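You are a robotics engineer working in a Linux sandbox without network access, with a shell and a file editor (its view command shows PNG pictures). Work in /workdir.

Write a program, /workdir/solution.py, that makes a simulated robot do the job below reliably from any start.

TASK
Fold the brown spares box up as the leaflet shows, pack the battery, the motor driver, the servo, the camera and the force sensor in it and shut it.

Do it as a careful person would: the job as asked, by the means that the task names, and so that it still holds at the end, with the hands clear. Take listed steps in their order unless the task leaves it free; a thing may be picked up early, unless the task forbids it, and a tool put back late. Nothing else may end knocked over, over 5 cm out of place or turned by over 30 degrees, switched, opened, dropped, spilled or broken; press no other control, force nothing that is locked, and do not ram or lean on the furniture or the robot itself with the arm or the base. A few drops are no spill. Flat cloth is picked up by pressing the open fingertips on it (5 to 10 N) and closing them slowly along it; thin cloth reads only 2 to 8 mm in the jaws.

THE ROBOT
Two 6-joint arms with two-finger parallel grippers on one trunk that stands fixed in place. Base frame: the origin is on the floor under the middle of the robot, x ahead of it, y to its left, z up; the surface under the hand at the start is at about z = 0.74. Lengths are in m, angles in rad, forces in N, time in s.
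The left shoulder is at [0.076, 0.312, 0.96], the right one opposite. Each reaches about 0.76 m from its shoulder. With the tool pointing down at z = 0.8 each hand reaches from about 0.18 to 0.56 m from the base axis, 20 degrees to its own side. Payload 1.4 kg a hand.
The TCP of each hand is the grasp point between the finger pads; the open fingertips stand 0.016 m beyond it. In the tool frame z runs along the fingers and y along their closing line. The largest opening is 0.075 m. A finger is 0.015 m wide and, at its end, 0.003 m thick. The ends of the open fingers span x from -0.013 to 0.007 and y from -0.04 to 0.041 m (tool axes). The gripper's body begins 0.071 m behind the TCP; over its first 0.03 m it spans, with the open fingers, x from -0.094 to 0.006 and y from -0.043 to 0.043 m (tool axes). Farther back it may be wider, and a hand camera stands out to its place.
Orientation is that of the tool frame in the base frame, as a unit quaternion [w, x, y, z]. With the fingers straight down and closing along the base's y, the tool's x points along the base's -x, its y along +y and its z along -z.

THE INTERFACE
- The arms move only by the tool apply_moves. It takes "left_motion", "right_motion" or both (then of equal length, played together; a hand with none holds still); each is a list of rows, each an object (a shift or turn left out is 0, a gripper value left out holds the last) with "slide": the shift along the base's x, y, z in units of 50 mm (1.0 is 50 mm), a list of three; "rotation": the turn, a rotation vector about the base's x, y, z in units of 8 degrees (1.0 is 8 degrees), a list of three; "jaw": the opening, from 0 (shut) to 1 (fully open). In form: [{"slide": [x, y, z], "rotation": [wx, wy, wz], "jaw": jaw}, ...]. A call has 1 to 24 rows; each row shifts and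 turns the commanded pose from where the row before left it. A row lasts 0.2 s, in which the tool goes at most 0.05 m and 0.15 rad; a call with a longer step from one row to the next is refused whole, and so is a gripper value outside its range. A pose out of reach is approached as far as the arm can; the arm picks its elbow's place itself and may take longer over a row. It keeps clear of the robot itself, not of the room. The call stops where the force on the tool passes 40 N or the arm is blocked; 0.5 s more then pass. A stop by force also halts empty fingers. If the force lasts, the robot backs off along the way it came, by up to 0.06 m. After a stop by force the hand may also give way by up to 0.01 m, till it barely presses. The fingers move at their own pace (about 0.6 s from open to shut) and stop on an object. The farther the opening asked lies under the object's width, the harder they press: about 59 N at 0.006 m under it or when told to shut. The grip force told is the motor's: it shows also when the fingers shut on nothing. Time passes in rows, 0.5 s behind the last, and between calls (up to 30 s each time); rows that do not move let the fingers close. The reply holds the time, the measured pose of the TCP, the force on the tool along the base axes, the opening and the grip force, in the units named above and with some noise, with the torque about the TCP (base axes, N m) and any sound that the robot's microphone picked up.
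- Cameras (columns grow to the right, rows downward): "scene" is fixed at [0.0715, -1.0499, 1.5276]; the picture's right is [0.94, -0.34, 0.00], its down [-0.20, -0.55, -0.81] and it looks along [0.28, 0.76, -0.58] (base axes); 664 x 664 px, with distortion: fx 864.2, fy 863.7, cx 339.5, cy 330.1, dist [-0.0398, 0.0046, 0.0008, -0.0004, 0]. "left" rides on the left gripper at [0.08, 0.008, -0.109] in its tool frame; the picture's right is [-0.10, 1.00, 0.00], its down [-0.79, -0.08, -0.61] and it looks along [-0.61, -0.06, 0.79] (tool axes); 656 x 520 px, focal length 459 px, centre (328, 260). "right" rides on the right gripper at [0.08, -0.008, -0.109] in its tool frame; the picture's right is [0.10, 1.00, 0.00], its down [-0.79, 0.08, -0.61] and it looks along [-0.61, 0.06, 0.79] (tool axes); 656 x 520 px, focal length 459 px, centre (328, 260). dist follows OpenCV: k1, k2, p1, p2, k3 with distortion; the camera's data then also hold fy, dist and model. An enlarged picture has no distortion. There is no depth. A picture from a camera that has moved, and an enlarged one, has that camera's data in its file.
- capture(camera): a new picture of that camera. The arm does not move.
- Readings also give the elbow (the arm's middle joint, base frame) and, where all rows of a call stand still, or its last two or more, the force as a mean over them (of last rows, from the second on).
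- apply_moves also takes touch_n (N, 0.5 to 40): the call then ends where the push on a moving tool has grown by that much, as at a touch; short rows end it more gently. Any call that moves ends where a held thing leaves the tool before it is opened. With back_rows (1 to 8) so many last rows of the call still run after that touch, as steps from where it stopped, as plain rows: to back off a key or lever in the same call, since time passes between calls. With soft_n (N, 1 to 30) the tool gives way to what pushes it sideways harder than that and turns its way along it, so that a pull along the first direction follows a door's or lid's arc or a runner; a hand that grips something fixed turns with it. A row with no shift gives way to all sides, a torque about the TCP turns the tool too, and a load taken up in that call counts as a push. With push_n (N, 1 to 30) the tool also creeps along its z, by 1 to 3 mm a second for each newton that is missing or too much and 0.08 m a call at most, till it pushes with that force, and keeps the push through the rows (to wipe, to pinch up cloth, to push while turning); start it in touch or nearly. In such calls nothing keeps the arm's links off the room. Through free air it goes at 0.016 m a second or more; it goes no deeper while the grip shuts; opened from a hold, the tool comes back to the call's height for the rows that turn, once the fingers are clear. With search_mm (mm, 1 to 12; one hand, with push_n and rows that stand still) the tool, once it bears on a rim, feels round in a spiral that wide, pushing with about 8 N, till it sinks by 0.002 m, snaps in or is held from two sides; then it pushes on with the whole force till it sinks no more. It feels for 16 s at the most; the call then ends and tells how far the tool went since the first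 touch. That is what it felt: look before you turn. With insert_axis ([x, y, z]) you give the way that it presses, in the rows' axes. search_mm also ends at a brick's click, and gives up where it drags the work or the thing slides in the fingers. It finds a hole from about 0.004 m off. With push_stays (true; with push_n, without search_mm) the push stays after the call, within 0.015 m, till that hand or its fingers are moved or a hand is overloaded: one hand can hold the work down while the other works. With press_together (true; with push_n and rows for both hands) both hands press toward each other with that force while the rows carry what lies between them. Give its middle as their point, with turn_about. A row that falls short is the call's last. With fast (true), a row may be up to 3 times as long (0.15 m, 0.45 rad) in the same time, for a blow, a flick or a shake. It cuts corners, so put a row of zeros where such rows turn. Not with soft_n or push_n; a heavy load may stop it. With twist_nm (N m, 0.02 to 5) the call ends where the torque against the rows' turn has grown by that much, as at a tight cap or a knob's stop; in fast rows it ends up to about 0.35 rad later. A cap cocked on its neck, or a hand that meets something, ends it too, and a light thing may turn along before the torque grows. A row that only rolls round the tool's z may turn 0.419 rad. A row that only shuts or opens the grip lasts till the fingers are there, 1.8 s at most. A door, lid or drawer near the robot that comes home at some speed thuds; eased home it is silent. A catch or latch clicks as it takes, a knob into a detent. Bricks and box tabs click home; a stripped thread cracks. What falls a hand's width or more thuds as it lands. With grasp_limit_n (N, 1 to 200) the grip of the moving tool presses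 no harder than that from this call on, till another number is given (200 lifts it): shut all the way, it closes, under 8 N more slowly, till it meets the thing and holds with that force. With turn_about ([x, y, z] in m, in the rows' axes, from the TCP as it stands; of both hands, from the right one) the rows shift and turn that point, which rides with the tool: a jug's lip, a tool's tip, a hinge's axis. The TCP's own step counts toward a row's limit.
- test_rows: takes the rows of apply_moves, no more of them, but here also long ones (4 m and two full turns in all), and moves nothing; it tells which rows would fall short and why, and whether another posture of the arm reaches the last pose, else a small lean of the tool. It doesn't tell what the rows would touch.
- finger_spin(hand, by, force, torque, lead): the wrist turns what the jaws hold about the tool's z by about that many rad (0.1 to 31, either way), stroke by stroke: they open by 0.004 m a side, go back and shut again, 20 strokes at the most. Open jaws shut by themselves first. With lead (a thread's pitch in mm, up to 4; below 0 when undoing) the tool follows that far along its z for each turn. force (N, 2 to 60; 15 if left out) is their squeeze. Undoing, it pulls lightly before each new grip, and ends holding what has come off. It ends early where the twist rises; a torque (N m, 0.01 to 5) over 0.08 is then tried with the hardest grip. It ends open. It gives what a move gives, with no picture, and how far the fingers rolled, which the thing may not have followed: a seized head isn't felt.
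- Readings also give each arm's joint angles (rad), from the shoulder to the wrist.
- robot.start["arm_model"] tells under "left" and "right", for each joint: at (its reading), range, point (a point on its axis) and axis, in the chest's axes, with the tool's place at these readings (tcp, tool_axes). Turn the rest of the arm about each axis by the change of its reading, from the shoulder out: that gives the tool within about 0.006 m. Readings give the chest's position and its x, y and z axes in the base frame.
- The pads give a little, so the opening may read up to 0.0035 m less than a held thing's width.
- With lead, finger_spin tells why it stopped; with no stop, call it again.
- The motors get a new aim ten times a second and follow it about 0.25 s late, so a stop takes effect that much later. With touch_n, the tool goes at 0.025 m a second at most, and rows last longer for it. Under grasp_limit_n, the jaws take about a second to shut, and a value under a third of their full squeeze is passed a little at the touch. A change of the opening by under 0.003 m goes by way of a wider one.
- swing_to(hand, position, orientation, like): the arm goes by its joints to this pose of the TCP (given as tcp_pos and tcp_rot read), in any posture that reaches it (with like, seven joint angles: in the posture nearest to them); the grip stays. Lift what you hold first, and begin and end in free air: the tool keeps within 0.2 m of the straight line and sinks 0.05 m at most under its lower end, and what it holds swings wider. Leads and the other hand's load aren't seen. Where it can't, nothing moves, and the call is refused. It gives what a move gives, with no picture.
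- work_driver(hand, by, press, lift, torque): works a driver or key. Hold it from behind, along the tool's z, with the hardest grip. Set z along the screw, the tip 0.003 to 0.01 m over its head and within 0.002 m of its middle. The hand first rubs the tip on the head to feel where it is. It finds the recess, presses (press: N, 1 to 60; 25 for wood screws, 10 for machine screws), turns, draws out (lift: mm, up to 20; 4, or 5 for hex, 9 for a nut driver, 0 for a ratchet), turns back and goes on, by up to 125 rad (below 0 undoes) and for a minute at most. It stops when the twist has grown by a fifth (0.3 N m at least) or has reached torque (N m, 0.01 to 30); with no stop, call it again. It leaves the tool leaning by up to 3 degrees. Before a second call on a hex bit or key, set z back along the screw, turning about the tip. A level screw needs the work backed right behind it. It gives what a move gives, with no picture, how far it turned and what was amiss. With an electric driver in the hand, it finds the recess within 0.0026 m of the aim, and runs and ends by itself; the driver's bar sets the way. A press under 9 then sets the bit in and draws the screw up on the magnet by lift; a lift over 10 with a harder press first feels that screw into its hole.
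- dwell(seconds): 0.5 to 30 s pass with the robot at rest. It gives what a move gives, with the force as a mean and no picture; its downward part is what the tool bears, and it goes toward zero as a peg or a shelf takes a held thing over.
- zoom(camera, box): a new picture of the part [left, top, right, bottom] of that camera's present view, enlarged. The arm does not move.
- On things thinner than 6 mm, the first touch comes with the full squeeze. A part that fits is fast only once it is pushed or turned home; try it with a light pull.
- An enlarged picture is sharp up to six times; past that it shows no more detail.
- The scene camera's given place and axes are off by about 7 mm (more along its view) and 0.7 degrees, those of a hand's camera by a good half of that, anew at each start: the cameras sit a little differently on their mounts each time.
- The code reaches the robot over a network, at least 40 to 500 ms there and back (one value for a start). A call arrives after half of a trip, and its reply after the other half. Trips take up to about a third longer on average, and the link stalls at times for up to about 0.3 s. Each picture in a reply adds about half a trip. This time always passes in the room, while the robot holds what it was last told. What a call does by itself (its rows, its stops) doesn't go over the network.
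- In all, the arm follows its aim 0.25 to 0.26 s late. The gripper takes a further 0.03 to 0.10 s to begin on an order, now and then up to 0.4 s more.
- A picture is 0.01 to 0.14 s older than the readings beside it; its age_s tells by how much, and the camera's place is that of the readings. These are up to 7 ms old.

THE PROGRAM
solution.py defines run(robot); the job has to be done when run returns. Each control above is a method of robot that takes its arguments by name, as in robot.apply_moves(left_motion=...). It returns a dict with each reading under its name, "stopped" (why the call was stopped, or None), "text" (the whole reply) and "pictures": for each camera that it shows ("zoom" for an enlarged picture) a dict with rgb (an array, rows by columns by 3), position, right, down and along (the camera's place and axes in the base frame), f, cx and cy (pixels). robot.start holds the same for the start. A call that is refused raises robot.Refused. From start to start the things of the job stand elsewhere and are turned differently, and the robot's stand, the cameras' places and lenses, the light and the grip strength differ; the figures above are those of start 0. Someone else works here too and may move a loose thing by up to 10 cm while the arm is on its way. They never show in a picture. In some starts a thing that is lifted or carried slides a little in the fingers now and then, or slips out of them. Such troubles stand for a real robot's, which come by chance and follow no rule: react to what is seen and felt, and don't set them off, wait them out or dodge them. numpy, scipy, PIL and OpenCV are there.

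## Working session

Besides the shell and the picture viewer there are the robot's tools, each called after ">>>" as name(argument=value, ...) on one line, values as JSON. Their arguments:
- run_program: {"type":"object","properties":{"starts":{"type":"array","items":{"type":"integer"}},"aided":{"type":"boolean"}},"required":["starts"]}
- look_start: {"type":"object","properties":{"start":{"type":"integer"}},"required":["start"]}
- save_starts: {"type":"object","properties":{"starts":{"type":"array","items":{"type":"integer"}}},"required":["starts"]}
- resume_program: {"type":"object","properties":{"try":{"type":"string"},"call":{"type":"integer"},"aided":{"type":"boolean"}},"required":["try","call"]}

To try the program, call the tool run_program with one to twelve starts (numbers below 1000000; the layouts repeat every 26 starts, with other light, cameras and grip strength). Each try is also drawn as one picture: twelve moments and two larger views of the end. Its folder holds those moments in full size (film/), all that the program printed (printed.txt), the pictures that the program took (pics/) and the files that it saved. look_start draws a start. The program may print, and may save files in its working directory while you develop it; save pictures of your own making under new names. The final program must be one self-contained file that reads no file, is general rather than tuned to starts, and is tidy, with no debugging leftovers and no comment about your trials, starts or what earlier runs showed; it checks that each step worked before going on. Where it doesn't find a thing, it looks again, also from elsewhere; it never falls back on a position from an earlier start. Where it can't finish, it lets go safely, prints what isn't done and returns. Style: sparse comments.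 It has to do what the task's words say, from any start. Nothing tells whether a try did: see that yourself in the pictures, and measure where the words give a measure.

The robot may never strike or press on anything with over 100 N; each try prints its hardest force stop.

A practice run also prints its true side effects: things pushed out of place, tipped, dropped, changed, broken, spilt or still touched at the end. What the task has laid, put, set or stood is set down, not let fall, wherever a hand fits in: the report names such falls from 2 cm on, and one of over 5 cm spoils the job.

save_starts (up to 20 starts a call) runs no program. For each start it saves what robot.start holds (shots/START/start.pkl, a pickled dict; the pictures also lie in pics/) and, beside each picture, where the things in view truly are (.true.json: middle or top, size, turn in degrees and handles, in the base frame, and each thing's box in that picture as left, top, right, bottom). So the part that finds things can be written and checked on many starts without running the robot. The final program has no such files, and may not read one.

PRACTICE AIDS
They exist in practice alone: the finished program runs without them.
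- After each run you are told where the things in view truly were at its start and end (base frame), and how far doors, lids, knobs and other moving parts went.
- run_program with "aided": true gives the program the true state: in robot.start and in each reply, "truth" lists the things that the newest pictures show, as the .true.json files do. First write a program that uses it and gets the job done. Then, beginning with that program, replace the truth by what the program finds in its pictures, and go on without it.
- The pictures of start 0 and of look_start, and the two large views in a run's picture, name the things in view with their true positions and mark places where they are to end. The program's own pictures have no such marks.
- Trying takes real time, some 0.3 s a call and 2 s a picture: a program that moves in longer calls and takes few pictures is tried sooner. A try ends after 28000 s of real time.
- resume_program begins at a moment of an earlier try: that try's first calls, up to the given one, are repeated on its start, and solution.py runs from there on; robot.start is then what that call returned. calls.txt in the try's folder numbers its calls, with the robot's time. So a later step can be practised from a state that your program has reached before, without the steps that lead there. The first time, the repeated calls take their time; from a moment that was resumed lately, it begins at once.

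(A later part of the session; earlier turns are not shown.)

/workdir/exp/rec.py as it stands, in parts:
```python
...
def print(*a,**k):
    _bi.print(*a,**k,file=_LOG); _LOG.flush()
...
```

```bash
cd /workdir && cat src/d_arm.py && sed -n 268,282p src/g_fold.py
```

```text
# The arms. Poses are those of the fingertips' middle, with the tool's axes.

DOWN = ry(180)
TIP, RAIL = mm(z=16), mm(-87, 0, -72)
LOW = np.array([-148, -88, 28, -88, -88, -118])
HIGH = np.array([148, 118, 175, 88, 88, 118])
STIFFNESS = np.array([250, 230, 190, 19, 19, 11])
SAG = np.array([0.04, 0.1, 0.3])
# Spread of the errors: joint zeros, shoulder place, camera place and turn, sag.
SPREAD = np.r_[[2.0] * 6, [0.008] * 3, [0.004] * 3, [0.008] * 3, 0.7 * SAG]
# Balls (x, y, z, radius) that cover a finger and the rest of the hand.
FINGER_BALLS = np.array([(0, 2, -6, 6), (2, 4, -16, 7), (-13, 2, -16, 6), (0, 6, -30, 9), (-14, 3, -30, 7), (-27, 2, -30, 6), (-2, 9, -46, 12),
                         (-22, 5, -46, 9), (-41, 2, -46, 8), (-4, 11, -68, 15), (-32, 6, -68, 14), (-62, 3, -68, 12)])
HAND_BALLS = np.array([(-20, 25, -105, 25), (-20, -25, -105, 25), (-68, 25, -105, 25), (-68, -25, -105, 25),
                       (-87, 36, -94, 11), (-87, -36, -94, 11), (-44, 0, -145, 33), (-44, 0, -185, 38),
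                       (40, 0, -130, 10), (88, 0, -135, 18)])


class Stopped(Failed):
    pass


class OutOfReach(Failed):
    pass


def links(side, q):
    shoulder = shift(0.06, 0.3 * side, 0.96) @ rz(q[0]) @ shift(0.02) @ ry(q[1])
    elbow = shoulder @ shift(z=0.264) @ ry(q[2] - 90)
    wrist = elbow @ shift(0.245, 0, 0.06) @ ry(q[3])
    cross = wrist @ shift(0.074) @ rz(-q[4])
    return np.array([shoulder, elbow, wrist, cross, cross @ rx(q[5]) @ shift(0.1663, 0, -0.044) @ ry(90)])


def joints(side, tcp):
    w = apply(tcp, (-0.044, 0, -0.1663)) - (0.06, 0.3 * side, 0.96)
    q0 = atand(w[1], w[0])
    local = rz(-q0) @ tcp
    z = local[:3, 2]
    pitch, q4 = atand(-z[2], z[0]), -atand(z[1], np.hypot(z[0], z[2]))
    y = (rz(q4) @ ry(-pitch) @ local)[:3, 1]
    r, h = np.hypot(w[0], w[1]) - 0.02 - 0.074 * cosd(pitch), w[2] + 0.074 * sind(pitch)
    a, b, d = 0.264, np.hypot(0.245, 0.06), np.hypot(r, h)
    q1 = atand(r, h) - np.degrees(np.arccos(np.clip((a * a + d * d - b * b) / (2 * a * d), -1, 1)))
    bend = np.degrees(np.arccos(np.clip((d * d - a * a - b * b) / (2 * a * b), -1, 1)))
    q2 = bend + atand(0.06, 0.245)
    return np.array([q0, q1, q2, pitch - q1 - q2 + 90, q4, atand(y[2], y[1])])


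def sag_torques(side, q):
    r = links(side, np.r_[0, q[1:]])[:, 0, 3]
    places = np.array([(r[0] + r[1]) / 2, (r[1] + r[2]) / 2, r[3] + 0.45 * (r[3] - r[2])])
    return np.array([np.array([12.8, 8.8, 13.9])[i:] @ (places[i:] - r[i]) for i in range(3)])


def apart(balls, others):
    distance = np.linalg.norm(balls[:, None, :3] - others[None, :, :3], axis=2)
    return (distance - balls[:, None, 3] - others[None, :, 3]).min()


class Arm:
    def __init__(self, rig, name):
        self.rig, self.name, self.side = rig, name, 1 if name == "left" else -1
        self.errors, self.bias = np.zeros(len(SPREAD)), np.zeros(3)
        self.load = self.hold = None
        self.mount = inv(self.read()) @ View(rig.robot.start["pictures"][name]).pose
        self.opening = min(75.0, self.width)
        self.restart()

    def restart(self):
        self.sent, self.goal, self.push, self.contact, self.rows = self.read(), self.pose, np.zeros(3), TIP, []

    def resync(self):
        """At rest in free air the reading tells where the command stands, which a stop may have shifted."""
        lag = np.linalg.norm(gap(self.sent, self.read()) * (1, 1, 1, 0.1, 0.1, 0.1))
        if not self.push.any() and np.linalg.norm(self.force) < 12:
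            self.sent = blend(self.sent, self.read(), 1 if lag > 0.009 else 0.15)

    def read(self):
        w, *v = self.rig.readings[f"{self.name}_tcp_rot"]
        return frame(expm(unit(v) * 2 * np.arctan2(np.linalg.norm(v), w)), self.rig.readings[f"{self.name}_tcp_pos"])

    @property
    def pose(self):
        return shift(*self.bias) @ self.true(self.read(), self.errors)

    @property
    def width(self):
        return self.rig.readings[f"{self.name}_grip_width"] * 1000

    @property
    def force(self):
        return np.array(self.rig.readings[f"{self.name}_ft_force"])

    def drift(self, q, errors):
        return errors[:6] + np.r_[0, (SAG + errors[15:]) * sag_torques(self.side, q), 0, 0]

    def true(self, tcp, errors):
        q = joints(self.side, tcp)
        return shift(*errors[6:9]) @ links(self.side, q + self.drift(q, errors))[-1] @ TIP

    def camera(self, errors):
        return inv(TIP) @ nudged(self.mount, errors[9:15])

    def posture(self, pose):
        q = joints(self.side, shift(*-self.errors[6:9] - self.bias) @ pose @ inv(TIP))
        return q - self.drift(q, self.errors)

    def placed(self, q):
        return shift(*self.errors[6:9] + self.bias) @ links(self.side, q + self.drift(q, self.errors))[-1] @ TIP

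    def believed(self, pose):
        return links(self.side, self.posture(pose))[-1] @ TIP

    def slack(self, pose):
        q = self.posture(pose)
        return min((q - LOW).min(), (HIGH - q).min(), (q[2] - LOW[2] - 5) / 2)

    def cargo(self, pose):
        return self.load.balls(pose @ inv(self.hold.frame())) if self.load else np.zeros((0, 4))

    def balls(self, pose, opening=None):
        finger = FINGER_BALLS + (0, (self.opening if opening is None else opening) / 2, 0, 0)
        hand = np.r_[finger, finger * (1, -1, 1, 1), HAND_BALLS] / 1000
        _, elbow, wrist, _, _ = links(self.side, joints(self.side, pose @ inv(TIP)))
        forearm = np.r_[np.linspace(wrist[:3, 3], elbow[:3, 3], 5), [apply(wrist, (0.07, 0, 0.06))]]
        return np.r_[self.cargo(pose), np.c_[apply(pose, hand[:, :3]), hand[:, 3]], np.c_[forearm, [0.042] * 6]]

    def order(self, pose, push):
        """The command that takes the tip to the pose and makes the soft joints push at the point of contact."""
        q = self.posture(pose)
        if push.any():
            tips = np.array([(links(self.side, q + step)[-1] @ self.contact)[:3, 3] for step in np.r_[[[0] * 6], np.eye(6) / 100]])
            q = q + np.degrees((tips[1:] - tips[0]) / np.radians(0.01) @ push / STIFFNESS)
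        q[1] -= max(0, LOW[2] - q[2]) / 2
        return links(self.side, np.clip(q, LOW, HIGH))[-1]

    def to(self, *poses, speed=0.17, push=(0, 0, 0)):
        """Queues an eased motion through the poses; the push (N) builds up on the way to the first."""
        poses = [self.goal, *poses]
        pushes = np.r_[[self.push], np.broadcast_to(push, (len(poses) - 1, 3))]
        steps = np.array([gap(a, b) for a, b in zip(poses, poses[1:])])
        changes = [steps[:, :3] / speed, steps[:, 3:] / 0.66, np.diff(pushes, axis=0) / 60]
        times = np.r_[0, np.cumsum(np.linalg.norm(changes, axis=2).max(0) + 1e-6)]
        pace = np.convolve(np.ones(int(np.ceil(times[-1] / ROW))), np.ones(1 + int(speed / 0.05)))
        for place in np.interp(np.cumsum(pace) / pace.sum() * times[-1], times, np.arange(len(poses))):
            i = min(int(place), len(steps) - 1)
            s = place - i
            self.rows.append((nudged(poses[i], s * steps[i]), (1 - s) * pushes[i] + s * pushes[i + 1], self.opening))
        self.goal, self.push = poses[-1], pushes[-1]
        return self

    def step(self, pose):
        self.goal = pose
        return self.wait(1)

    def land(self, pose):
        return self.to(mm(z=8) @ pose, speed=0.14).to(pose, speed=0.021)

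    def press(self, newtons):
        return self.to(self.goal, speed=0.05, push=(0, 0, -newtons))

    def jaw(self, opening, rows=0):
        self.opening = float(np.clip(opening, 0, 75))
        return self.wait(rows)

    def wait(self, rows):
        self.rows += [(self.goal, self.push, self.opening)] * rows
        return self

    def go(self, **options):
        self.rig.play(**options)
        return self

    def take(self, count):
        rows = []
        for pose, push, opening in self.rows[:count]:
            step = gap(self.sent, self.order(pose, push))
            step /= max(1, np.linalg.norm(step[:3]) / 0.049, np.linalg.norm(step[3:]) / 0.148)
            self.sent = nudged(self.sent, step)
            rows.append({"slide": (step[:3] / 0.05).tolist(), "rotation": (np.degrees(step[3:]) / 8).tolist(), "jaw": opening / 75})
        return rows

    def view(self):
        view = View(self.rig.robot.capture(camera=self.name)["pictures"][self.name])
        view.arm, view.tcp, view.opening = self, view.pose @ inv(self.mount), self.width
        self.aim(view)
        mate = self.rig.other(self)
        view.hide(mate.balls(mate.pose))
        return view

    def aim(self, view):
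        tip = self.true(view.tcp, self.errors)
        view.pose = tip @ self.camera(self.errors)
        view.hide_hand(tip, view.opening)

    def trust(self, view):
        """Takes over where the fitted view says the tip is."""
        bias = gap(self.true(view.tcp, self.errors), view.pose @ inv(self.camera(self.errors)))[:3]
        self.goal, self.bias = shift(*bias - self.bias) @ self.goal, bias

    def tip_pixels(self, view, errors):
        tips = apply(inv(self.camera(errors)), [(0.006, s * (view.opening / 2000 + 0.0019), 0) for s in (-1, 1)])
        return view.centre + view.focal * tips[:, :2] / tips[:, 2:]


class Rig:
    def __init__(self, robot):
        self.robot, self.readings, self.clicks = robot, {}, 0
        self.note(robot.start)
        self.left, self.right = self.arms = Arm(self, "left"), Arm(self, "right")

    def other(self, arm):
        return self.left if arm is self.right else self.right

    def note(self, reply):
        self.readings.update(reply, pictures=None)
        self.clicks += reply.get("text", "").count("click")

    def play(self, **options):
        """Runs what both arms have queued. Card easing in the jaws stops a call, too, but not the motion."""
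        arms = [arm for arm in self.arms if arm.rows or arm.push.any()]
        left = max((len(arm.rows) for arm in arms), default=0)
        for arm in arms:
            arm.wait(left - len(arm.rows))
        while left:
            count = int(np.ceil(left / np.ceil(left / 24)))
            reply = self.robot.apply_moves(**{f"{arm.name}_motion": arm.take(count) for arm in arms}, **options)
            self.note(reply)
            trouble = reply["stopped"] or "hand out of reach" in reply["text"] and "an arm fell short"
            eased = re.search(r"row (\d+).*held thing left", reply["text"])
            if trouble and (self.left.load or self.right.load or not eased):
                for arm in self.arms:
                    arm.restart()
                raise Stopped(trouble)
            count = max(1, int(eased[1])) if eased else count
            left -= count
            for arm in self.arms:
                arm.rows, arm.sent = arm.rows[count:], arm.read() if eased else arm.sent

    def rest(self, seconds):
        self.note(self.robot.dwell(seconds=seconds))

    def calibrate(self, pose, views):
        """Fits the arms' errors to views fitted to the blank at that pose, and returns the corrected pose."""
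        noise = np.diag(np.r_[[0.0006] * 3, [0.002] * 3] ** 2)
        whiten = [np.linalg.inv(np.linalg.cholesky(view.covariance[:6, :6] + noise)) for view in views]

        def unpacked(x):
            return dict(zip(self.arms, x[:-3].reshape(2, -1) * SPREAD)), shift(*x[-3:-1] / 20) @ pose @ rz(10 * x[-1])

        def misses(x):
            errors, box = unpacked(x)
            result = []
            for view, weights in zip(views, whiten):
                arm = view.arm
                result += [*weights @ gap(arm.true(view.tcp, errors[arm]) @ arm.camera(errors[arm]), box @ view.in_box)]
                for seen, due in zip(view.tips, arm.tip_pixels(view, errors[arm])):
                    result += [] if seen is None else [*(seen - due) / 0.7]
            return np.r_[x, 2.5 * np.arcsinh(np.array(result) / 2.5)]

        guess = np.r_[self.left.errors / SPREAD, self.right.errors / SPREAD, np.zeros(3)]
        errors, box = unpacked(least_squares(misses, guess, method="lm", ftol=1e-3).x)
        for arm in self.arms:
            arm.errors, arm.bias = errors[arm], np.zeros(3)
            arm.goal = arm.true(arm.sent, arm.errors)
        return box


        sweep.arm.to(sweep.at(95, 4 + 36 * cosd(rest))[1], speed=0.049).to(mm(z=20) @ sweep.at(95, 18 + 36 * cosd(rest))[1])
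        self.look(sweep.arm.jaw(75).to(sweep.way(angle)[-1][1]), 0.02, 5)
        tell(self, sweep.arm, sweep.stance, name, f'rest {box.angle[name]:.0f}')

    def fold_ear(self, name, short, seconds):
        """Leads the ear round with one finger until it is that short of its side wall, which the other finger backs."""
        box, end, side = self.box, 1 if "back" in name else -1, PANELS[name].parent
        arm, slope, start = self.nearer(end), box.angle[side], min(box.angle[name], 90) - 36
        bow = [(7 + 38 * cosd(a), 42 * sind(a)) for a in (start, *np.linspace(start + 25, 110, 5))] + [(-26, 33, 1)]

        def place(lean, flip, sway, out, inward, backing=9, slope=slope):
            opening = max(0, inward + backing)
            x, z = spot([side], [slope], 28, -inward)
            hinge = box.pose @ mm(y=end * (83.3 + out)) @ inv(box.pose) @ box.hinge(side)
            return opening, hinge @ mm(x, 0, z) @ ry(max(0, out) / 4 - lean) @ mm(opening / 2) @ rx(sway) @ rz(flip) @ DOWN
```

```bash
cd /workdir && cat src/e_bench.py
```

```text
# The bench: what is where, how to get about without touching it, and how to look at it.

BODY = np.array([(-1, -0.4, 0.8), (0.173, 0.4, 0.873)])
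LOOKOUTS = [(0.27, 0.3, 0, 0), (0.37, 0.28, -65, 0), (0.42, 0.28, 0, 24), (0.36, 0.28, 80, 0), (0.24, 0.3, 100, 12),
            (0.47, 0.28, 80, 12), (0.47, 0.28, 0, 24), (0.47, 0.2, 0, 24), (0.36, 0.28, -100, 0), (0.24, 0.3, -60, 24)]
PART_GRIP = 30


def off_block(balls, block):
    outside = np.maximum(block[0] - balls[:, :3], balls[:, :3] - block[1])
    return (np.linalg.norm(np.maximum(outside, 0), axis=1) + np.minimum(outside.max(1), 0) - balls[:, 3]).min()


def as_balls(points, radius):
    return np.insert(np.reshape(points, (-1, 3)), 3, radius, axis=1)


def tilted(pose, toward, deg):
    """The pose with the hand leaning about the tip toward a heading."""
    return frame((rz(toward) @ ry(deg) @ rz(-toward) @ pose)[:3, :3], pose[:3, 3])


def height(pose):
    return (pose[2, 3] - TABLE) * 1000


class Sighting:
    """What a fitted view tells about its arm's errors."""

    def __init__(self, view, box):
        self.arm, self.tcp, self.opening, self.covariance = view.arm, view.tcp, view.opening, view.covariance
        self.centre, self.focal, self.in_box = view.centre, view.focal, inv(box.pose) @ view.pose
        self.tips = [view.fingertip(guess) if view.opening > 45 else None for guess in self.arm.tip_pixels(view, self.arm.errors)]


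class Bench:
    def __init__(self, robot):
        self.rig = Rig(robot)
        self.left, self.right = self.arms = self.rig.arms
        self.parts = [kind(name) for name, kind in KINDS.items()]
        self.box, self.edge, self.lost, self.blocks, self.alarms = None, None, False, [], []

    def clearance(self, arm, pose, opening=None, cloud=None, other=True):
        balls = arm.balls(pose, opening)
        believed = arm.balls(arm.believed(pose), opening)
        gaps = [off_block(believed, BODY), *(off_block(balls, block) for block in self.blocks)]
        gaps += [apart(balls, part.balls()) for part in self.parts if part.lying]
        gaps += [z - radius - TABLE for _, _, z, radius in balls[balls[:, 3] > 0.016]]
        if cloud is not None:
            gaps += [apart(balls, as_balls(cloud, 0.003))]
        if other:
            mate = self.rig.other(arm)
            gaps += [apart(believed, mate.balls(mate.believed(mate.goal))) - 0.02]
        return min(gaps)

    def standing(self, later=()):
        cloud = np.unique(np.r_[self.box.cloud(), self.box.cloud(later)], axis=0)
        return np.r_[cloud[cloud[:, 2] > TABLE + 0.008], [(0, 0, 0)]]

    def possible(self, arm, pose, opening, other=True, cloud=None):
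        other = other and self.rig.other(arm).push.any()
        return arm.slack(pose) > 1.5 and self.clearance(arm, pose, opening, cloud, other) > 0.003

    def over_bench(self, pose, opening):
        return pose[0, 3] - abs(pose[0, 1]) * opening / 2000 > self.edge + 0.025

    def within_reach(self, arm, pose):
        shoulder = atand(0.3 * arm.side - pose[1, 3], 0.06 - pose[0, 3])
        leans = [tilted(pose, shoulder, lean) for lean in (0, 8, 16, -8, 24, -16, 32, 40, 50, 60, 75)]
        return max(leans, key=lambda leaning: min(arm.slack(leaning), 2))

    def route(self, arm, goal):
        """The lowest way to the goal that keeps clear, and by how much it fails to. Near its ends it may be as tight as they are."""
        cloud = self.box.cloud() if self.box else None
        tight = [(end, self.clearance(arm, end, cloud=cloud) - 0.002) for end in (arm.goal, goal)]

        def lack(pose):
            wanted = min(0.014, *(room + 0.06 * np.linalg.norm(gap(end, pose) * (1, 1, 1, 0.1, 0.1, 0.1)) for end, room in tight))
            return max(0, wanted - self.clearance(arm, pose, cloud=cloud))

        routes = []
        detours = ((0, 0, False), (0, 0, True), (60, 0, False), (-20, 100, True), (50, 100, False))
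        for (ahead, aside, straight), floor in itertools.product(detours, (0, 50, 80, 110, 150, 200, 250)):
            ends = [arm.posture(self.within_reach(arm, mm(ahead, aside * arm.side, max(0, floor - height(pose))) @ pose))
                    for pose in (arm.goal, goal)]
            way = np.array([arm.placed(q) for q in np.linspace(*ends, 2 + int(np.abs(ends[1] - ends[0]).max() / 6))])
            if straight:
                way[:, :3, 3] = np.linspace(way[0, :3, 3], way[-1, :3, 3], len(way))
            way = [*way, goal]
            checked = way + [blend(arm.goal, way[0], 0.5), blend(way[-2], goal, 0.5)]
            routes.append((max(map(lack, checked)), way))
            if routes[-1][0] < 0.001:
                break
        return min(routes, key=lambda route: route[0])

    def travel(self, arm, goal, *later):
        """Queues the way to the goal. The other hand first makes room for it and for the later poses."""
        lack, way = self.route(arm, goal)
        mate = self.rig.other(arm)
        if not mate.push.any() and min(apart(arm.balls(pose), mate.balls(mate.goal)) for pose in (*way, *later)) < 0.06:
            self.park(mate).go()
            lack, way = self.route(arm, goal)
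        if lack > 0.012:
            raise OutOfReach(f"no clear way for the {arm.name} hand")
        return arm.to(*way, speed=0.23)

    def park(self, arm):
        places = [on_table(0.3, y * arm.side) @ mm(z=z) @ DOWN for y, z in ((0.37, 200), (0.35, 260))]
        place = max(places, key=lambda pose: min(0.01, self.clearance(arm, pose, other=False)))
        return arm.to(*self.route(arm, self.within_reach(arm, place))[1], speed=0.23)

    def scene(self):
        return View(self.rig.robot.capture(camera="scene")["pictures"]["scene"])

    def glance(self, arm):
        """Ends the queued motion, takes a picture and notes the parts that it shows."""
        self.rig.play()
        arm.resync()
        view = arm.view()
        view.parts = []
        for part in self.parts:
            misfit, pose, size = part.sought(view)
            if misfit < 1.9 and part not in (self.left.load, self.right.load):
                part.pose, part.size, part.lying = pose, size, True
                view.parts.append(part)
        for balls in [part.balls() for part in self.parts if part.lying] + [arm.cargo(arm.pose)]:
            view.hide(balls)
        return view

    def look(self, arm, spread=0.012, swing=4, least=0.52):
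        """Also updates the box and the hand's place from the picture."""
        view = self.glance(arm)
        self.lost = not self.box.track(view, spread, swing, least)
        if not self.lost:
            arm.trust(view)
        return view

    def confirm(self, arm):
        """Looks just before a touch and gives the step up if the box is not where it was planned for."""
        before = self.box.pose
        # Being back at the place of an alarm means that the box had not moved and that the view from here is poor.
        poor = any(np.linalg.norm(gap(place, arm.goal)[:3]) < 0.012 for place in self.alarms)
        self.look(arm, least=0.35 if poor else 0.52)
        moved = gap(before, self.box.pose)
        if self.lost or np.linalg.norm(moved[:3]) > 0.018 or abs(moved[5]) > 0.1:
            self.lost, self.alarms = True, [*self.alarms[-2:], arm.goal]
            raise Stopped("the box has moved")

    def vantage(self, arm, point, above, tried, across):
        """Cost and pose of the handiest new place from which the hand's camera shows the point, not looking across."""
        shoulder, now = atand(0.3 * arm.side - point[1], 0.06 - point[0]), arm.posture(arm.goal)
        poses = [(lean, tilted(shift(*point), shoulder, lean) @ rz(yaw) @ mm(-0.9 * above, 0, above) @ DOWN)
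                 for yaw in range(0, 360, 20) for lean in (0, 12, 24, 36)]
        costs = [lean + np.abs(arm.posture(pose) - now).max() / 3 + 60 * abs(pose[:3, 0] @ across)
                 + sum(80 * max(0, pose[:3, 0] @ old[:3, 0]) ** 3 for old in tried) for lean, pose in poses]
        cloud = self.box.cloud()
        for i in np.argsort(costs):
            if height(poses[i][1]) > 45 and self.possible(arm, poses[i][1], 75, cloud=cloud + (0, 0, 0.012)):
                return costs[i], poses[i][1]
        return np.inf, None

    def face(self, point, above, tried, across=(0, 0, 0)):
        """Brings a free hand's camera to bear on the point, from another side than those tried."""
        offers = [(*self.vantage(arm, point, above, tried, across), arm) for arm in self.arms if not arm.load]
        _, pose, arm = min(offers, key=lambda offer: offer[0] + 100 * offer[2].push.any())
        if pose is None:
            raise Failed("no camera can be brought there")
        tried.append(pose)
        self.let_go(arm)
        return self.travel(arm, pose).jaw(75, 1)

    def let_go(self, arm):
        if arm.push.any():
            arm.to(mm(z=40) @ arm.goal).go()

    def measured(self, name="base"):
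        """The angle of a crease, after as many looks as it takes to see it."""
        box, tried = self.box, []
        while self.lost or name in box.unseen:
            if len(tried) == 6:
                raise Failed(f"the box's {name} is not to be seen")
            if len(tried) >= 2 and name in box.unseen:
                box.doubt[name] = 30
            if self.lost:
                self.look(self.face(box.middle("base"), 130, tried), *((0.11, 30) if len(tried) > 1 else (0.03, 8)))
            else:
                self.look(self.face(box.middle(name), 75, tried, across=box.hinge(name)[:3, 0] * ("ear" not in name)))
        return box.angle[name]

    def way_apart(self, arm):
        """A step in mm away from the other arm, if that is close."""
        mine, theirs = (hand.balls(hand.read() @ TIP) for hand in (arm, self.rig.other(arm)))
        room, step = min(((np.linalg.norm(a[:3] - b[:3]) - a[3] - b[3], a[:3] - b[:3]) for a in mine for b in theirs), key=lambda pair: pair[0])
        return (15 * unit(step) + (0, 5 * arm.side, 0)) * (room < 0.015)

    def back_off(self):
        self.lost = True
        for attempt in range(4):
            ways = {arm: self.way_apart(arm) * (1 + attempt) for arm in self.arms}
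            for arm in self.arms:
                rise = max((80 if arm.load else 120) - height(arm.goal), 25 * (height(arm.goal) < 125)) * (attempt != 2)
                arm.jaw(0 if arm.load else arm.width + 12, 1).to(self.within_reach(arm, mm(*ways[arm][:2], rise) @ arm.goal), speed=0.1)
            with contextlib.suppress(Stopped):
                self.rig.play()
                if attempt != 2:
                    break
        for arm in self.arms:
            arm.resync()
            if arm.load and arm.width < 12:
                arm.load.pose, arm.load = on_table(*arm.pose[:2, 3]), None
            arm.wait(1).go(grasp_limit_n=PART_GRIP if arm.load else 200)

    def overlook(self, x, y, yaw, lean):
        for arm in self.arms:
            pose = tilted(on_table(x, y * arm.side, yaw * arm.side) @ mm(z=215) @ DOWN, 180, lean)
            lack, way = self.route(arm.jaw(0 if arm.load else 75), self.within_reach(arm, pose))
            if lack < 0.01 and self.possible(arm, way[-1], 75):
                arm.to(*way, speed=0.23)
        return [self.glance(arm) for arm in self.arms]

    def search(self, parts):
        for lookout in LOOKOUTS[2:] + LOOKOUTS[:2]:
            if not all(part.lying for part in parts):
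                self.overlook(*lookout)
        for part in parts:
            if not part.lying:
                raise Failed(f"the {part.name} is not to be seen")

    def survey(self):
        views = [View(self.rig.robot.start["pictures"]["scene"]), *self.overlook(*LOOKOUTS[0])]
        for lookout in LOOKOUTS[1:]:
            views += self.overlook(*lookout)
            score, pose = find_blank(views)
            if score > 0.5:
                break
        else:
            raise Failed("the blank is not to be seen")
        self.box = Box(pose)
        x, y, _ = apply(pose, (0, 0.07, 0))
        for ahead, z, yaw, lean, opening in ((-0.06, 90, 0, -10, 75), (0, 120, 75, 12, 52), (0, 110, -75, -5, 75)):
            for arm in self.arms:
                place = on_table(np.clip(x, 0.39, 0.45) + ahead, np.clip(y, -0.05, 0.08) + 0.15 * arm.side - 0.03 * sind(yaw))
                arm.jaw(opening).to(self.within_reach(arm, place @ mm(z=z) @ rx(lean) @ rz(yaw) @ DOWN), speed=0.23)
            views += [self.glance(arm) for arm in self.arms]
        self.calibrate(views[1:])
        for part in self.parts:
            part.pose = None
            misfit, pose, size = min((part.sought(view) for view in views[1:]), key=lambda match: match[0])
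            part.lying = misfit < 1.9
            if part.lying:
                part.pose, part.size = pose, size
        self.search(self.parts)
        nearest = min(part.pose[0, 3] for part in self.parts)
        self.edge = near_edge(views[1:], min(nearest - 0.01, x)) or min(nearest - 0.04, self.box.cloud()[:, 0].min() + 0.025)

    def calibrate(self, views):
        for spread, swing, camera, reaches in ((0.06, 12, (0.015, 4), (25, 25, 15, 10, 6, 4, 3, 3)),
                                               (0.02, 3, (0.015, 4), (15, 10, 6, 4, 3, 3))):
            pose, good = self.box.pose, []
            for view in views:
                self.box.pose = pose
                view.arm.aim(view)
                self.box.fit(view, spread, swing, camera, reaches)
                due, found = self.box.fit(view, 1e-4, 0.01, camera, (3,))
                if found.sum() > max(60, 0.8 * due.sum()):
                    good.append(Sighting(view, self.box))
            if min(sum(view.arm is arm for view in good) for arm in self.arms) < 1:
                raise Failed("the blank's edges are not to be seen")
            self.box.pose = self.rig.calibrate(pose, good)
        for view in views:
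            view.free[3:-3, 3:-3] = True
            view.arm.aim(view)
```

```bash
cd /workdir && ls runs | tail -12; cat sl; for s in 26 27 28 29 31 33 34 36 37 38; do echo == $s; grep -a -n "STOPPED\|REACH\|^Stopped\|^The box" runs/079_start$s/log.txt | cut -c1-90; done
```

```text
078_start8
078_start9
079_start26
079_start27
079_start28
079_start29
079_start31
079_start33
079_start34
079_start36
079_start37
079_start38
#!/bin/bash
# sl RUN fromline toline
sed -n "$2,$3p" runs/$1/log.txt | tac | awk '!(/ fit / && $1==p){print} {p=(/ fit /?$1:"")}' | tac | grep -av ',200 d\|^#[0-9]* t[0-9]* |' | sed 's/ (the readings.*//; s/; the commanded.*//; s/ cam [-0-9,]*//; s/stopped in //; s/the force on the tool//' | awk '{b=""; if(match($0,/\| box [-0-9,]*/)){b=substr($0,RSTART,RLENGTH); if(b==pb) sub(/\| box [-0-9,]*/,"|"); pb=b}; print}' | cut -c1-${W:-150}
== 26
245:STOPPED the jaws catch the inner wall's edge
263:STOPPED the box has moved
294:Stopped, as the box's base is not to be seen. Not done: fold the tray, fold the lid, p
== 27
272:REACH the hands cannot both reach the blank
309:STOPPED the jaws catch the inner wall's edge
572:STOPPED an arm fell short
837:STOPPED the box has moved
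849:STOPPED the box has moved
== 28
304:STOPPED the jaws catch the inner wall's edge
335:STOPPED the jaws catch the inner wall's edge
434:STOPPED stopped in row 2 (left hand): the force on the tool passed its limit at 40 N (
639:STOPPED the box has moved
700:Stopped, as the force sensor is out of reach. Not done: pack the parts, shut the box.
== 29
281:STOPPED the jaws catch the inner wall's edge
326:STOPPED the jaws catch the inner wall's edge
393:STOPPED the jaws catch the inner wall's edge
434:STOPPED the jaws catch the inner wall's edge
476:STOPPED the jaws catch the inner wall's edge
480:Stopped, as the inner wall's tabs would not go home. Not done: fold the tray, fold the
== 31
218:STOPPED the jaws catch the inner wall's edge
262:STOPPED the jaws catch the inner wall's edge
276:STOPPED the box has moved
316:STOPPED the jaws catch the inner wall's edge
350:STOPPED the jaws catch the inner wall's edge
386:STOPPED the jaws catch the inner wall's edge
390:Stopped, as the inner wall's tabs would not go home. Not done: fold the tray, fold the
== 33
217:STOPPED the jaws catch the inner wall's edge
484:STOPPED the box has moved
561:STOPPED stopped in row 6 (left hand): the force on the tool passed its limit at 44 N (
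586:STOPPED the lid would not come down
604:STOPPED the box has moved
638:STOPPED the flap sits on the front wall
704:The box is folded, packed and shut.
== 34
233:STOPPED the jaws catch the inner wall's edge
264:STOPPED the jaws catch the inner wall's edge
297:STOPPED the jaws catch the inner wall's edge
339:STOPPED the jaws catch the inner wall's edge
372:STOPPED the jaws catch the inner wall's edge
376:Stopped, as the inner wall's tabs would not go home. Not done: fold the tray, fold the
== 36
44:STOPPED stopped in row 2 (right hand): the force on the tool passed its limit at 40 N (
178:REACH the hands cannot both reach the blank
187:REACH the hands cannot both reach the blank
297:Stopped, as the box's inner wall is not to be seen. Not done: fold the tray, fold the 
== 37
20:STOPPED stopped in row 4 (right hand): the held thing left the tool; the commanded pose
231:STOPPED the jaws catch the inner wall's edge
257:STOPPED the box has moved
287:STOPPED the jaws catch the inner wall's edge
337:STOPPED the jaws catch the inner wall's edge
371:STOPPED the jaws catch the inner wall's edge
375:Stopped, as the inner wall's tabs would not go home. Not done: fold the tray, fold the
== 38
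174:STOPPED an arm fell short
254:Stopped, as the box's inner wall is not to be seen. Not done: fold the tray, fold the 
```

```bash
cd /workdir && cat exp/rec.py | sed -n 1,89p | cut -c1-170 | sed -n 20,75p; W=170 ./sl 079_start33 175 275
```

```text
            if 'now' in t and t['name'].startswith('brown'): s.ang[_tn(t['name'])]=t['now']
            if t['name']=='brown spares box': s.box=t
        if name in('apply_moves','dwell'):
            ex=[l for l in r['text'].split('\n') if not l.startswith(('left_','right_','chest','t:','left joints','right joints','stops so far'))]
            if ex: print('   !!',s.n,ex)
    def news(s):
        o=[f"box {_f(np.r_[np.array(s.box['centre'][:2])*1e3,s.box['yaw']])}"+(f"/tilt{s.box['tilt']}" if s.box['tilt'] else '')] if s.box else []
        for k,v in s.ang.items():
            if abs(v-s.shown.get(k,0))>0.9: s.shown[k]=v;o.append(f'{_ab(k)}={v:.0f}')
        return ' '.join(o)
    def __getattr__(s,name):
        f=getattr(s._r,name)
        def g(**kw):
            r=f(**kw); s.n+=1; s._add(name,kw,r); return r
        return g
_play=Rig.play
def _p(s,**k):
    arms=[a for a in s.arms if a.rows]
    try: _play(s,**k)
    finally:
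        B=inv(_BOX[0].pose) if _BOX else np.eye(4)
        print(f"#{s.robot.n} t{s.readings['t']:.0f}",*[f"{a.name[0]} {_f((B@a.goal)[:3,3]*1e3)} d {_f((B@a.pose-B@a.goal)[:3,3]*1e3)} F {_f(B[:3,:3]@a.force)} w{a.width:.
        if _BENCH:
            f=_io.BytesIO();_P(f).dump(_BENCH[0]);_STATES[s.robot.n]=f.getvalue()
Rig.play=_p
import io as _io, base64 as _b64
_STATES={};_BENCH=[]
class _P(_pk.Pickler):
    def persistent_id(s,o):
        if isinstance(o,Rec): return 'robot'
        if isinstance(o,type) and globals().get(o.__name__) is o and o.__module__==Rig.__module__: return o.__name__
class _U(_pk.Unpickler):
    def persistent_load(s,k): return _ROB[0] if k=='robot' else globals()[k]
_binit=Bench.__init__
def _bi2(s,r): _binit(s,r);_BENCH[:]=[s]
Bench.__init__=_bi2
def resumed(robot):
    global TAG
    B=[(a,c,_U(_io.BytesIO(_b64.b64decode(s))).load()) for a,c,s in _SAVED]
    TAG,c,b=min(B,key=lambda e:sum(np.abs(np.subtract(e[2].rig.readings[k],robot.start[k])).sum() for k in('left_tcp_pos','right_tcp_pos')))
    _BENCH[:]=[b];_BOX[:]=[b.box];robot.n=c;b.rig.readings=dict(robot.start);print('resumed',TAG)
    return b
_FITS=[];_BOX=[];_ROB=[]
_fit=Box.fit
def _ft(s,view,*a,**k):
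    un=[n for n in NAMES if s.doubt[n]>2.5]; p0=view.pose
    pre=(s.pose,dict(s.angle),dict(s.doubt))
    due,found=_fit(s,view,*a,**k);_BOX[:]=[s];R=_ROB[0]
    if len(a)<3:
        _FITS.append(dict(n=R.n,i=len(R.log)-1,pre=pre,cam0=p0,args=a,post=(s.pose,dict(s.angle),dict(s.doubt)),cam=view.pose,free=np.packbits(view.free),truth=dict(R.ang
    if len(a)<3: print(f"  #{R.n} fit {found.sum():.0f}/{due.sum():.0f} box {_f(s.pose[:2,3]*1e3)},{heading(s.pose):.1f} cam {_f(gap(p0,view.pose)*1e3)}",*[f"{_ab(n)}={s.
    return due,found
Box.fit=_ft
_conf=Bench.confirm
def _cf(s,arm):
    _conf(s,arm)
#141 t362 l 0,55,3 d -2,1,-2 F -0,2,18 w75.0 | box 374,62,0
#142 t363 l 0,55,3 d -3,1,-3 F 2,1,22 w75.0 |
#143 t365 r -16,-159,35 d 1,1,1 F -3,-2,1 w74.2 |
  #144 fit 97/99 box 376,67,1.1
Q sweep front wall right 9 -4
Q land a=0/-1/12 r-4 w74 F2,1 toe109,32 d-1,1 box0
#145 t370 r -14,-120,45 d 2,3,3 F -2,-5,2 w24.9 | fw=5 wt=17 iw=82
Q mid 95 a=5/17/82 r-4 w25 F5,2 toe43,45 d-3,3 box0
#146 t371 r -14,-103,39 d 2,5,0 F -5,-6,2 w24.9 | fw=6 iw=113
Q over 128 a=6/16/113 r-5 w25 F6,2 toe24,37 d-5,0 box0
#147 t374 r -14,-127,37 d 0,-4,2 F -1,-1,2 w1.8 | fw=-0 wt=10 iw=93
#148 t376 r -14,-104,78 d 1,-5,2 F -1,-8,-1 w1.8 | fw=51 wt=6 iw=47
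#149 t379 r -14,-102,101 d -1,-1,-1 F 4,2,-0 w75.0 | fw=23 iw=57
  #150 fit 166/214 box 378,69,1.2 fw=22~1(23) wt=9~6(5) iw=54~6(57)
#151 t384 r -67,-140,137 d 0,0,-0 F 4,3,-0 w75.0 | box 373,62,0
  #152 fit 223/282 box 375,71,1.4 wt=10~5(5) iw=49~5(57)
hold left 0 0.034 4 20 0
#153 t388 l 2,52,43 d -1,1,-3 F -0,1,-2 w75.1 |
#154 t390 l 0,42,43 d -1,1,-2 F 2,-2,-2 w0.0 |
  #155 fit 131/148 box 376,69,1.5 wt=10~10(5) iw=49~5(57)
#156 t393 l 0,42,3 d -3,2,-2 F 1,2,17 w0.0 |
#157 t394 l 0,42,3 d -4,1,-3 F 0,3,24 w0.0 |
#158 t397 r -67,-126,98 d -0,-0,-0 F 3,1,-0 w75.0 |
  #159 fit 409/489 box 376,69,0.9 wt=14~3(5) iw=48~3(57)
#160 t401 r -66,-99,32 d -1,-1,1 F -2,-1,2 w75.0 |
#161 t402 r -66,-96,45 d -0,3,4 F -1,-2,-2 w75.0 | fw=35
#162 t403 r -66,-88,57 d 0,0,-0 F 4,-1,-4 w75.0 | fw=44
#163 t404 r -66,-79,66 d -0,-5,-6 F 1,-4,-2 w75.0 | fw=52
#164 t405 r -66,-69,76 d -0,-3,-5 F 2,-3,-2 w75.0 | ls=73 lfe=85 fw=78
#165 t406 r -66,-69,76 d -0,-1,-3 F -1,-3,-4 w75.0 | lfe=87 fw=82 rs=78
#166 t408 r -66,-78,62 d -0,1,1 F 1,-2,-1 w63.4 | lfe=85 fw=77
#167 t409 r -66,-69,78 d -1,1,-1 F 1,-3,-5 w74.7 | lfe=90 fw=87 wt=4
#168 t410 r -66,-78,64 d -0,1,1 F -2,-3,1 w54.9 | lfe=87 fw=82 iw=56
#169 t411 r -66,-69,80 d -1,1,1 F 0,-3,-6 w74.6 | ls=72 lfe=91 fw=88 rs=76
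#170 t413 r -66,-78,66 d -0,1,0 F -4,-2,1 w51.1 | lfe=88 fw=84
#171 t414 r -66,-69,82 d -0,2,2 F 1,-2,-4 w75.2 | lfe=92 fw=88 iw=54
STOPPED the jaws catch the inner wall's edge
#172 t417 l -1,42,120 d 1,1,-1 F -1,0,-2 w11.9 r -66,-69,120 d -0,0,-0 F -0,1,-2 w75.2 | box 370,82,-2 lfe=80 fw=48
#173 t418 l -1,42,120 d 1,1,-1 F -0,-0,-2 w11.9 |
#174 t419 r -66,-69,120 d -0,0,-0 F -1,0,-1 w75.2 |
#176 t428 l -117,2,131 d -1,-0,1 F 2,1,0 w74.5 |
  #177 fit 380/444 box 370,90,-0.1 fw=44~1(47) wt=20~5(4) iw=42~6(54)
#178 t432 l -67,-113,154 d 1,-0,1 F -2,2,-0 w74.5 |
  #179 fit 292/365 box 371,89,-0.2 wt=26~4(4) iw=36~4(54)
#181 t444 r 12,-174,153 d -0,-1,0 F -3,-2,-1 w75.2 |
  #182 fit 205/216 box 375,90,-0.3 wt=16~2(4) iw=44~2(54)
hold left 0 0.037 4 19 0
#183 t449 l 0,42,43 d -0,2,-1 F -3,1,1 w0.1 |
  #184 fit 141/163 box 370,87,-0.1 wt=16~2(4) iw=44~2(54)
#185 t452 l 0,42,3 d -2,1,-2 F 1,3,18 w0.1 |
#186 t453 l 0,42,3 d -3,1,-2 F -1,4,21 w0.1 |
#187 t458 r -61,-101,115 d 0,-0,-1 F 2,2,-2 w75.2 |
  #188 fit 282/326 box 372,90,-0.7 wt=17~1(4) iw=43~1(54)
#189 t460 r -66,-95,47 d -2,-0,0 F -2,-1,1 w75.2 |
#190 t461 r -66,-89,55 d 1,4,3 F 1,1,-2 w75.2 | fw=50
#191 t462 r -66,-82,62 d 1,2,1 F -0,-2,-3 w75.2 | fw=60
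#192 t463 r -66,-76,69 d 1,0,-1 F 3,-1,-1 w75.2 | lfe=83 fw=72
#193 t464 r -66,-69,76 d 0,-1,-3 F -2,-3,-1 w75.2 | box 369,82,-2 lfe=87 fw=83
#194 t465 r -66,-78,62 d -0,1,1 F 0,-1,0 w54.2 |
#195 t466 r -66,-69,78 d -1,1,1 F -1,-3,-4 w74.9 | lfe=92 fw=88 wt=5 rs=76
#196 t468 r -66,-78,64 d -1,1,1 F 1,-2,3 w51.5 | lfe=88 fw=85
#197 t469 r -66,-69,80 d -0,2,1 F -0,-3,-4 w74.8 | lfe=94 fw=89
#198 t472 r -66,-78,66 d -1,1,1 F -2,-3,-0 w42.2 | lfe=92 iw=53
#199 t473 r -66,-71,57 d -0,2,3 F -2,-3,1 w46.6 | lfe=97 fw=91 iw=59
#200 t475 r -66,-68,41 d -3,-3,13 F 4,-6,29 w42.0 | ls=76 lfe=105 fw=94 wt=10 iw=70
#201 t476 r -66,-68,41 d -2,-2,13 F 4,-5,28 w42.1 | iw=73 rs=77
#202 t478 r -66,-80,47 d -0,7,6 F 2,1,19 w42.6 | ls=78 iw=78 rs=78
#203 t479 r -66,-68,41 d -2,-2,10 F 5,-5,25 w42.2 | lfe=106 wt=11
#204 t480 r -66,-69,41 d -1,-1,11 F 4,-5,26 w42.2 | ls=79 wt=12 rs=79
#205 t482 r -66,-71,57 d -1,0,-0 F 4,0,-1 w47.2 | ls=77 lfe=89 fw=87 wt=7 iw=69
#206 t484 r -66,-68,41 d -1,-3,9 F 3,-5,22 w42.2 | ls=79 lfe=91 fw=91 iw=89
#207 t485 r -66,-69,40 d -0,-3,8 F 3,-3,18 w42.1 | ls=80 wt=9 iw=94
#208 t486 r -66,-69,36 d -0,-2,6 F 2,-3,16 w40.5 | ls=81 wt=13 iw=99 rs=81
#209 t488 r -66,-70,31 d -1,1,5 F 1,-1,14 w38.4 | ls=82 wt=17 iw=103 rs=82
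#210 t488 r -66,-72,25 d -1,2,7 F 3,0,19 w35.6 | iw=108
#211 t493 r -66,-85,7 d -3,2,1 F 0,-0,10 w10.1 | ls=88 lfe=90 wt=56 iw=121 rs=88
#212 t495 r -66,-84,9 d 1,-6,7 F -1,2,12 w10.2 | box 373,78,0 wt=59 iw=119
#213 t496 r -66,-84,9 d -2,-8,4 F 1,2,24 w10.1 | ls=88 wt=74 iw=106 rs=88
   !! 214 ['heard: click, click']
#214 t498 r -66,-84,9 d -4,-9,-1 F 1,3,30 w9.8 | fw=90 wt=81 iw=99
#215 t500 r -66,-84,11 d 2,-4,-4 F 3,2,-6 w9.7 |
#216 t504 r -66,-71,96 d -1,-1,-1 F -0,0,-2 w74.9 | box 372,78,0 wt=80
#217 t506 l -3,39,43 d 1,1,-1 F -1,1,-1 w0.1 | box 370,80,0
  #219 fit 294/309 box 370,87,2.0
#220 t513 r -78,-275,49 d -1,-0,-0 F 3,1,-1 w74.9 |
pick servo right [ 296.84 -194.55] -96.0 {'turned': 0, 'span': np.float64(38.0), 'pitch': 0, 'sway': 0, 'opening': np.float64(62.0)}
```

```bash
cd /workdir && sed -n 1,19p exp/rec.py | cut -c1-220; sed -n 75,89p exp/rec.py | cut -c1-220; ls runs/079_start33 | head -20; sed -n 163,171p runs/079_start33/calls.txt | cut -c1-200; cat tools/st.py
```

```text
import pickle as _pk, builtins as _bi, traceback as _tb
np.set_printoptions(precision=2,suppress=True,linewidth=200)
_LOG=open('log.txt','w')
def print(*a,**k):
    _bi.print(*a,**k,file=_LOG); _LOG.flush()
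def _f(v): return ','.join(f'{x:.0f}' for x in v)
def _tn(n): return n[17:].replace('lid wing','wing').replace('lid flap','flap')
def _ab(n): return n if ' ' not in n else ''.join(w[0] for w in n.split())
class Rec:
    def __init__(s,robot):
        s._r=robot; s.start=robot.start; s.Refused=robot.Refused; s.log=[]; s.n=0; s.ang={}; s.shown={}; s.box=None; s._add('start',{},robot.start)
    def _add(s,name,kw,r):
        d={k:v for k,v in r.items() if k!='pictures'}
        d['pictures']={c:{k:v for k,v in p.items() if k!='rgb'} for c,p in r.get('pictures',{}).items()}
        s.log.append((name,kw,d)); s.reply=r
        s.fresh=[_tn(t['name']) for t in r.get('truth',[])]
        for t in r.get('truth',[]):
    _conf(s,arm)
    if globals().get('WATCH'): s.scene()
Bench.confirm=_cf
_run=run
def run(robot):
    R=Rec(robot);_ROB[:]=[R]
    try: _run(R)
    except Exception:
        print(_tb.format_exc())
    finally: _pk.dump(R.log,open('log.pkl','wb'));_pk.dump(_STATES,open('states.pkl','wb'));_pk.dump(_FITS,open('fits.pkl','wb'))
_play2=Rig.play
def _p2(s,**k):
    if s.readings['t']>globals().get('TMAX',1e9): raise SystemError('time cap')
    _play2(s,**k)
Rig.play=_p2
calls.txt
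film
film.png
fits.pkl
log.pkl
log.txt
pics
printed.txt
solution.py
states.pkl
163 404.2 s apply_moves
164 405.3 s apply_moves
165 406.4 s apply_moves
166 407.5 s apply_moves
167 408.6 s apply_moves
168 410.3 s apply_moves
169 411.3 s apply_moves
170 413.4 s apply_moves
171 414.5 s apply_moves
from dev import *
import io,dev
class U(pickle.Unpickler):
    def persistent_load(s,k): return None if k=='robot' else getattr(dev,k)
def state(run,n):
    S=pickle.load(open(f'/workdir/runs/{run}/states.pkl','rb'));k=max(c for c in S if c<=n)
    return U(io.BytesIO(S[k])).load()
```

```bash
cd /workdir && ./py - <<'E'
import pickle,glob
for s in (33,37,29,34,31,27,28,26):
    L=pickle.load(open(f'runs/079_start{s}/log.pkl','rb'))
    o=[]
    for i,(n,kw,d) in enumerate(L):
        if kw.get('grasp_limit_n')==12:
            for a in('left','right'):
                m=kw.get(a+'_motion')
                if m and abs(m[-1]['jaw']*75-42)<.1:
                    o.append(f"{i}:{len(m)}r {d['t']-L[i-1][2]['t']:.1f}s w{d[a+'_grip_width']*1e3:.0f} g{d[a+'_grasp_force']:.0f}")
    print(s,' | '.join(o[:9]))
E
```

```text
33 166:2r 1.1s w63 g1 | 168:2r 1.7s w55 g0 | 170:2r 2.1s w51 g1 | 194:2r 1.6s w54 g1 | 196:2r 1.8s w52 g1 | 198:2r 2.5s w42 g1
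37 175:2r 1.2s w62 g8 | 177:2r 1.4s w60 g10 | 179:2r 1.2s w63 g1 | 213:2r 1.0s w63 g1 | 215:2r 1.0s w63 g1 | 217:2r 1.0s w63 g0 | 249:2r 1.0s w63 g0 | 251:2r 1.7s w57 g0 | 253:2r 1.3s w60 g0
29 205:2r 1.4s w62 g7 | 207:2r 1.4s w60 g2 | 209:2r 1.4s w61 g0 | 239:2r 1.3s w63 g1 | 241:2r 1.4s w60 g0 | 243:2r 1.5s w60 g0 | 284:2r 1.4s w61 g4 | 286:2r 1.5s w60 g1 | 288:2r 1.8s w57 g0
34 171:2r 1.3s w60 g1 | 173:2r 1.2s w62 g0 | 175:2r 1.7s w54 g1 | 196:2r 1.4s w57 g1 | 198:2r 1.7s w61 g1 | 200:2r 2.1s w48 g0 | 221:2r 1.7s w57 g0 | 223:2r 1.1s w63 g0 | 225:2r 1.6s w59 g0
31 163:2r 1.3s w62 g7 | 165:2r 1.2s w63 g1 | 167:2r 1.2s w64 g1 | 195:2r 1.5s w63 g9 | 197:2r 1.6s w61 g11 | 199:2r 1.3s w60 g1 | 238:2r 1.4s w62 g7 | 240:2r 1.4s w62 g5 | 242:2r 1.3s w60 g0
27 246:2r 1.0s w63 g3 | 248:2r 1.0s w61 g0 | 250:2r 1.1s w61 g1 | 278:2r 1.4s w56 g0 | 280:2r 2.4s w44 g1
28 216:2r 1.5s w64 g1 | 218:2r 1.8s w60 g10 | 220:2r 1.7s w57 g0 | 241:2r 1.4s w64 g1 | 243:2r 1.9s w54 g0 | 245:2r 1.4s w60 g0 | 266:2r 1.6s w61 g0 | 268:2r 2.9s w43 g0
26 177:2r 1.2s w62 g9 | 179:2r 1.2s w62 g1 | 181:2r 1.2s w62 g0
```

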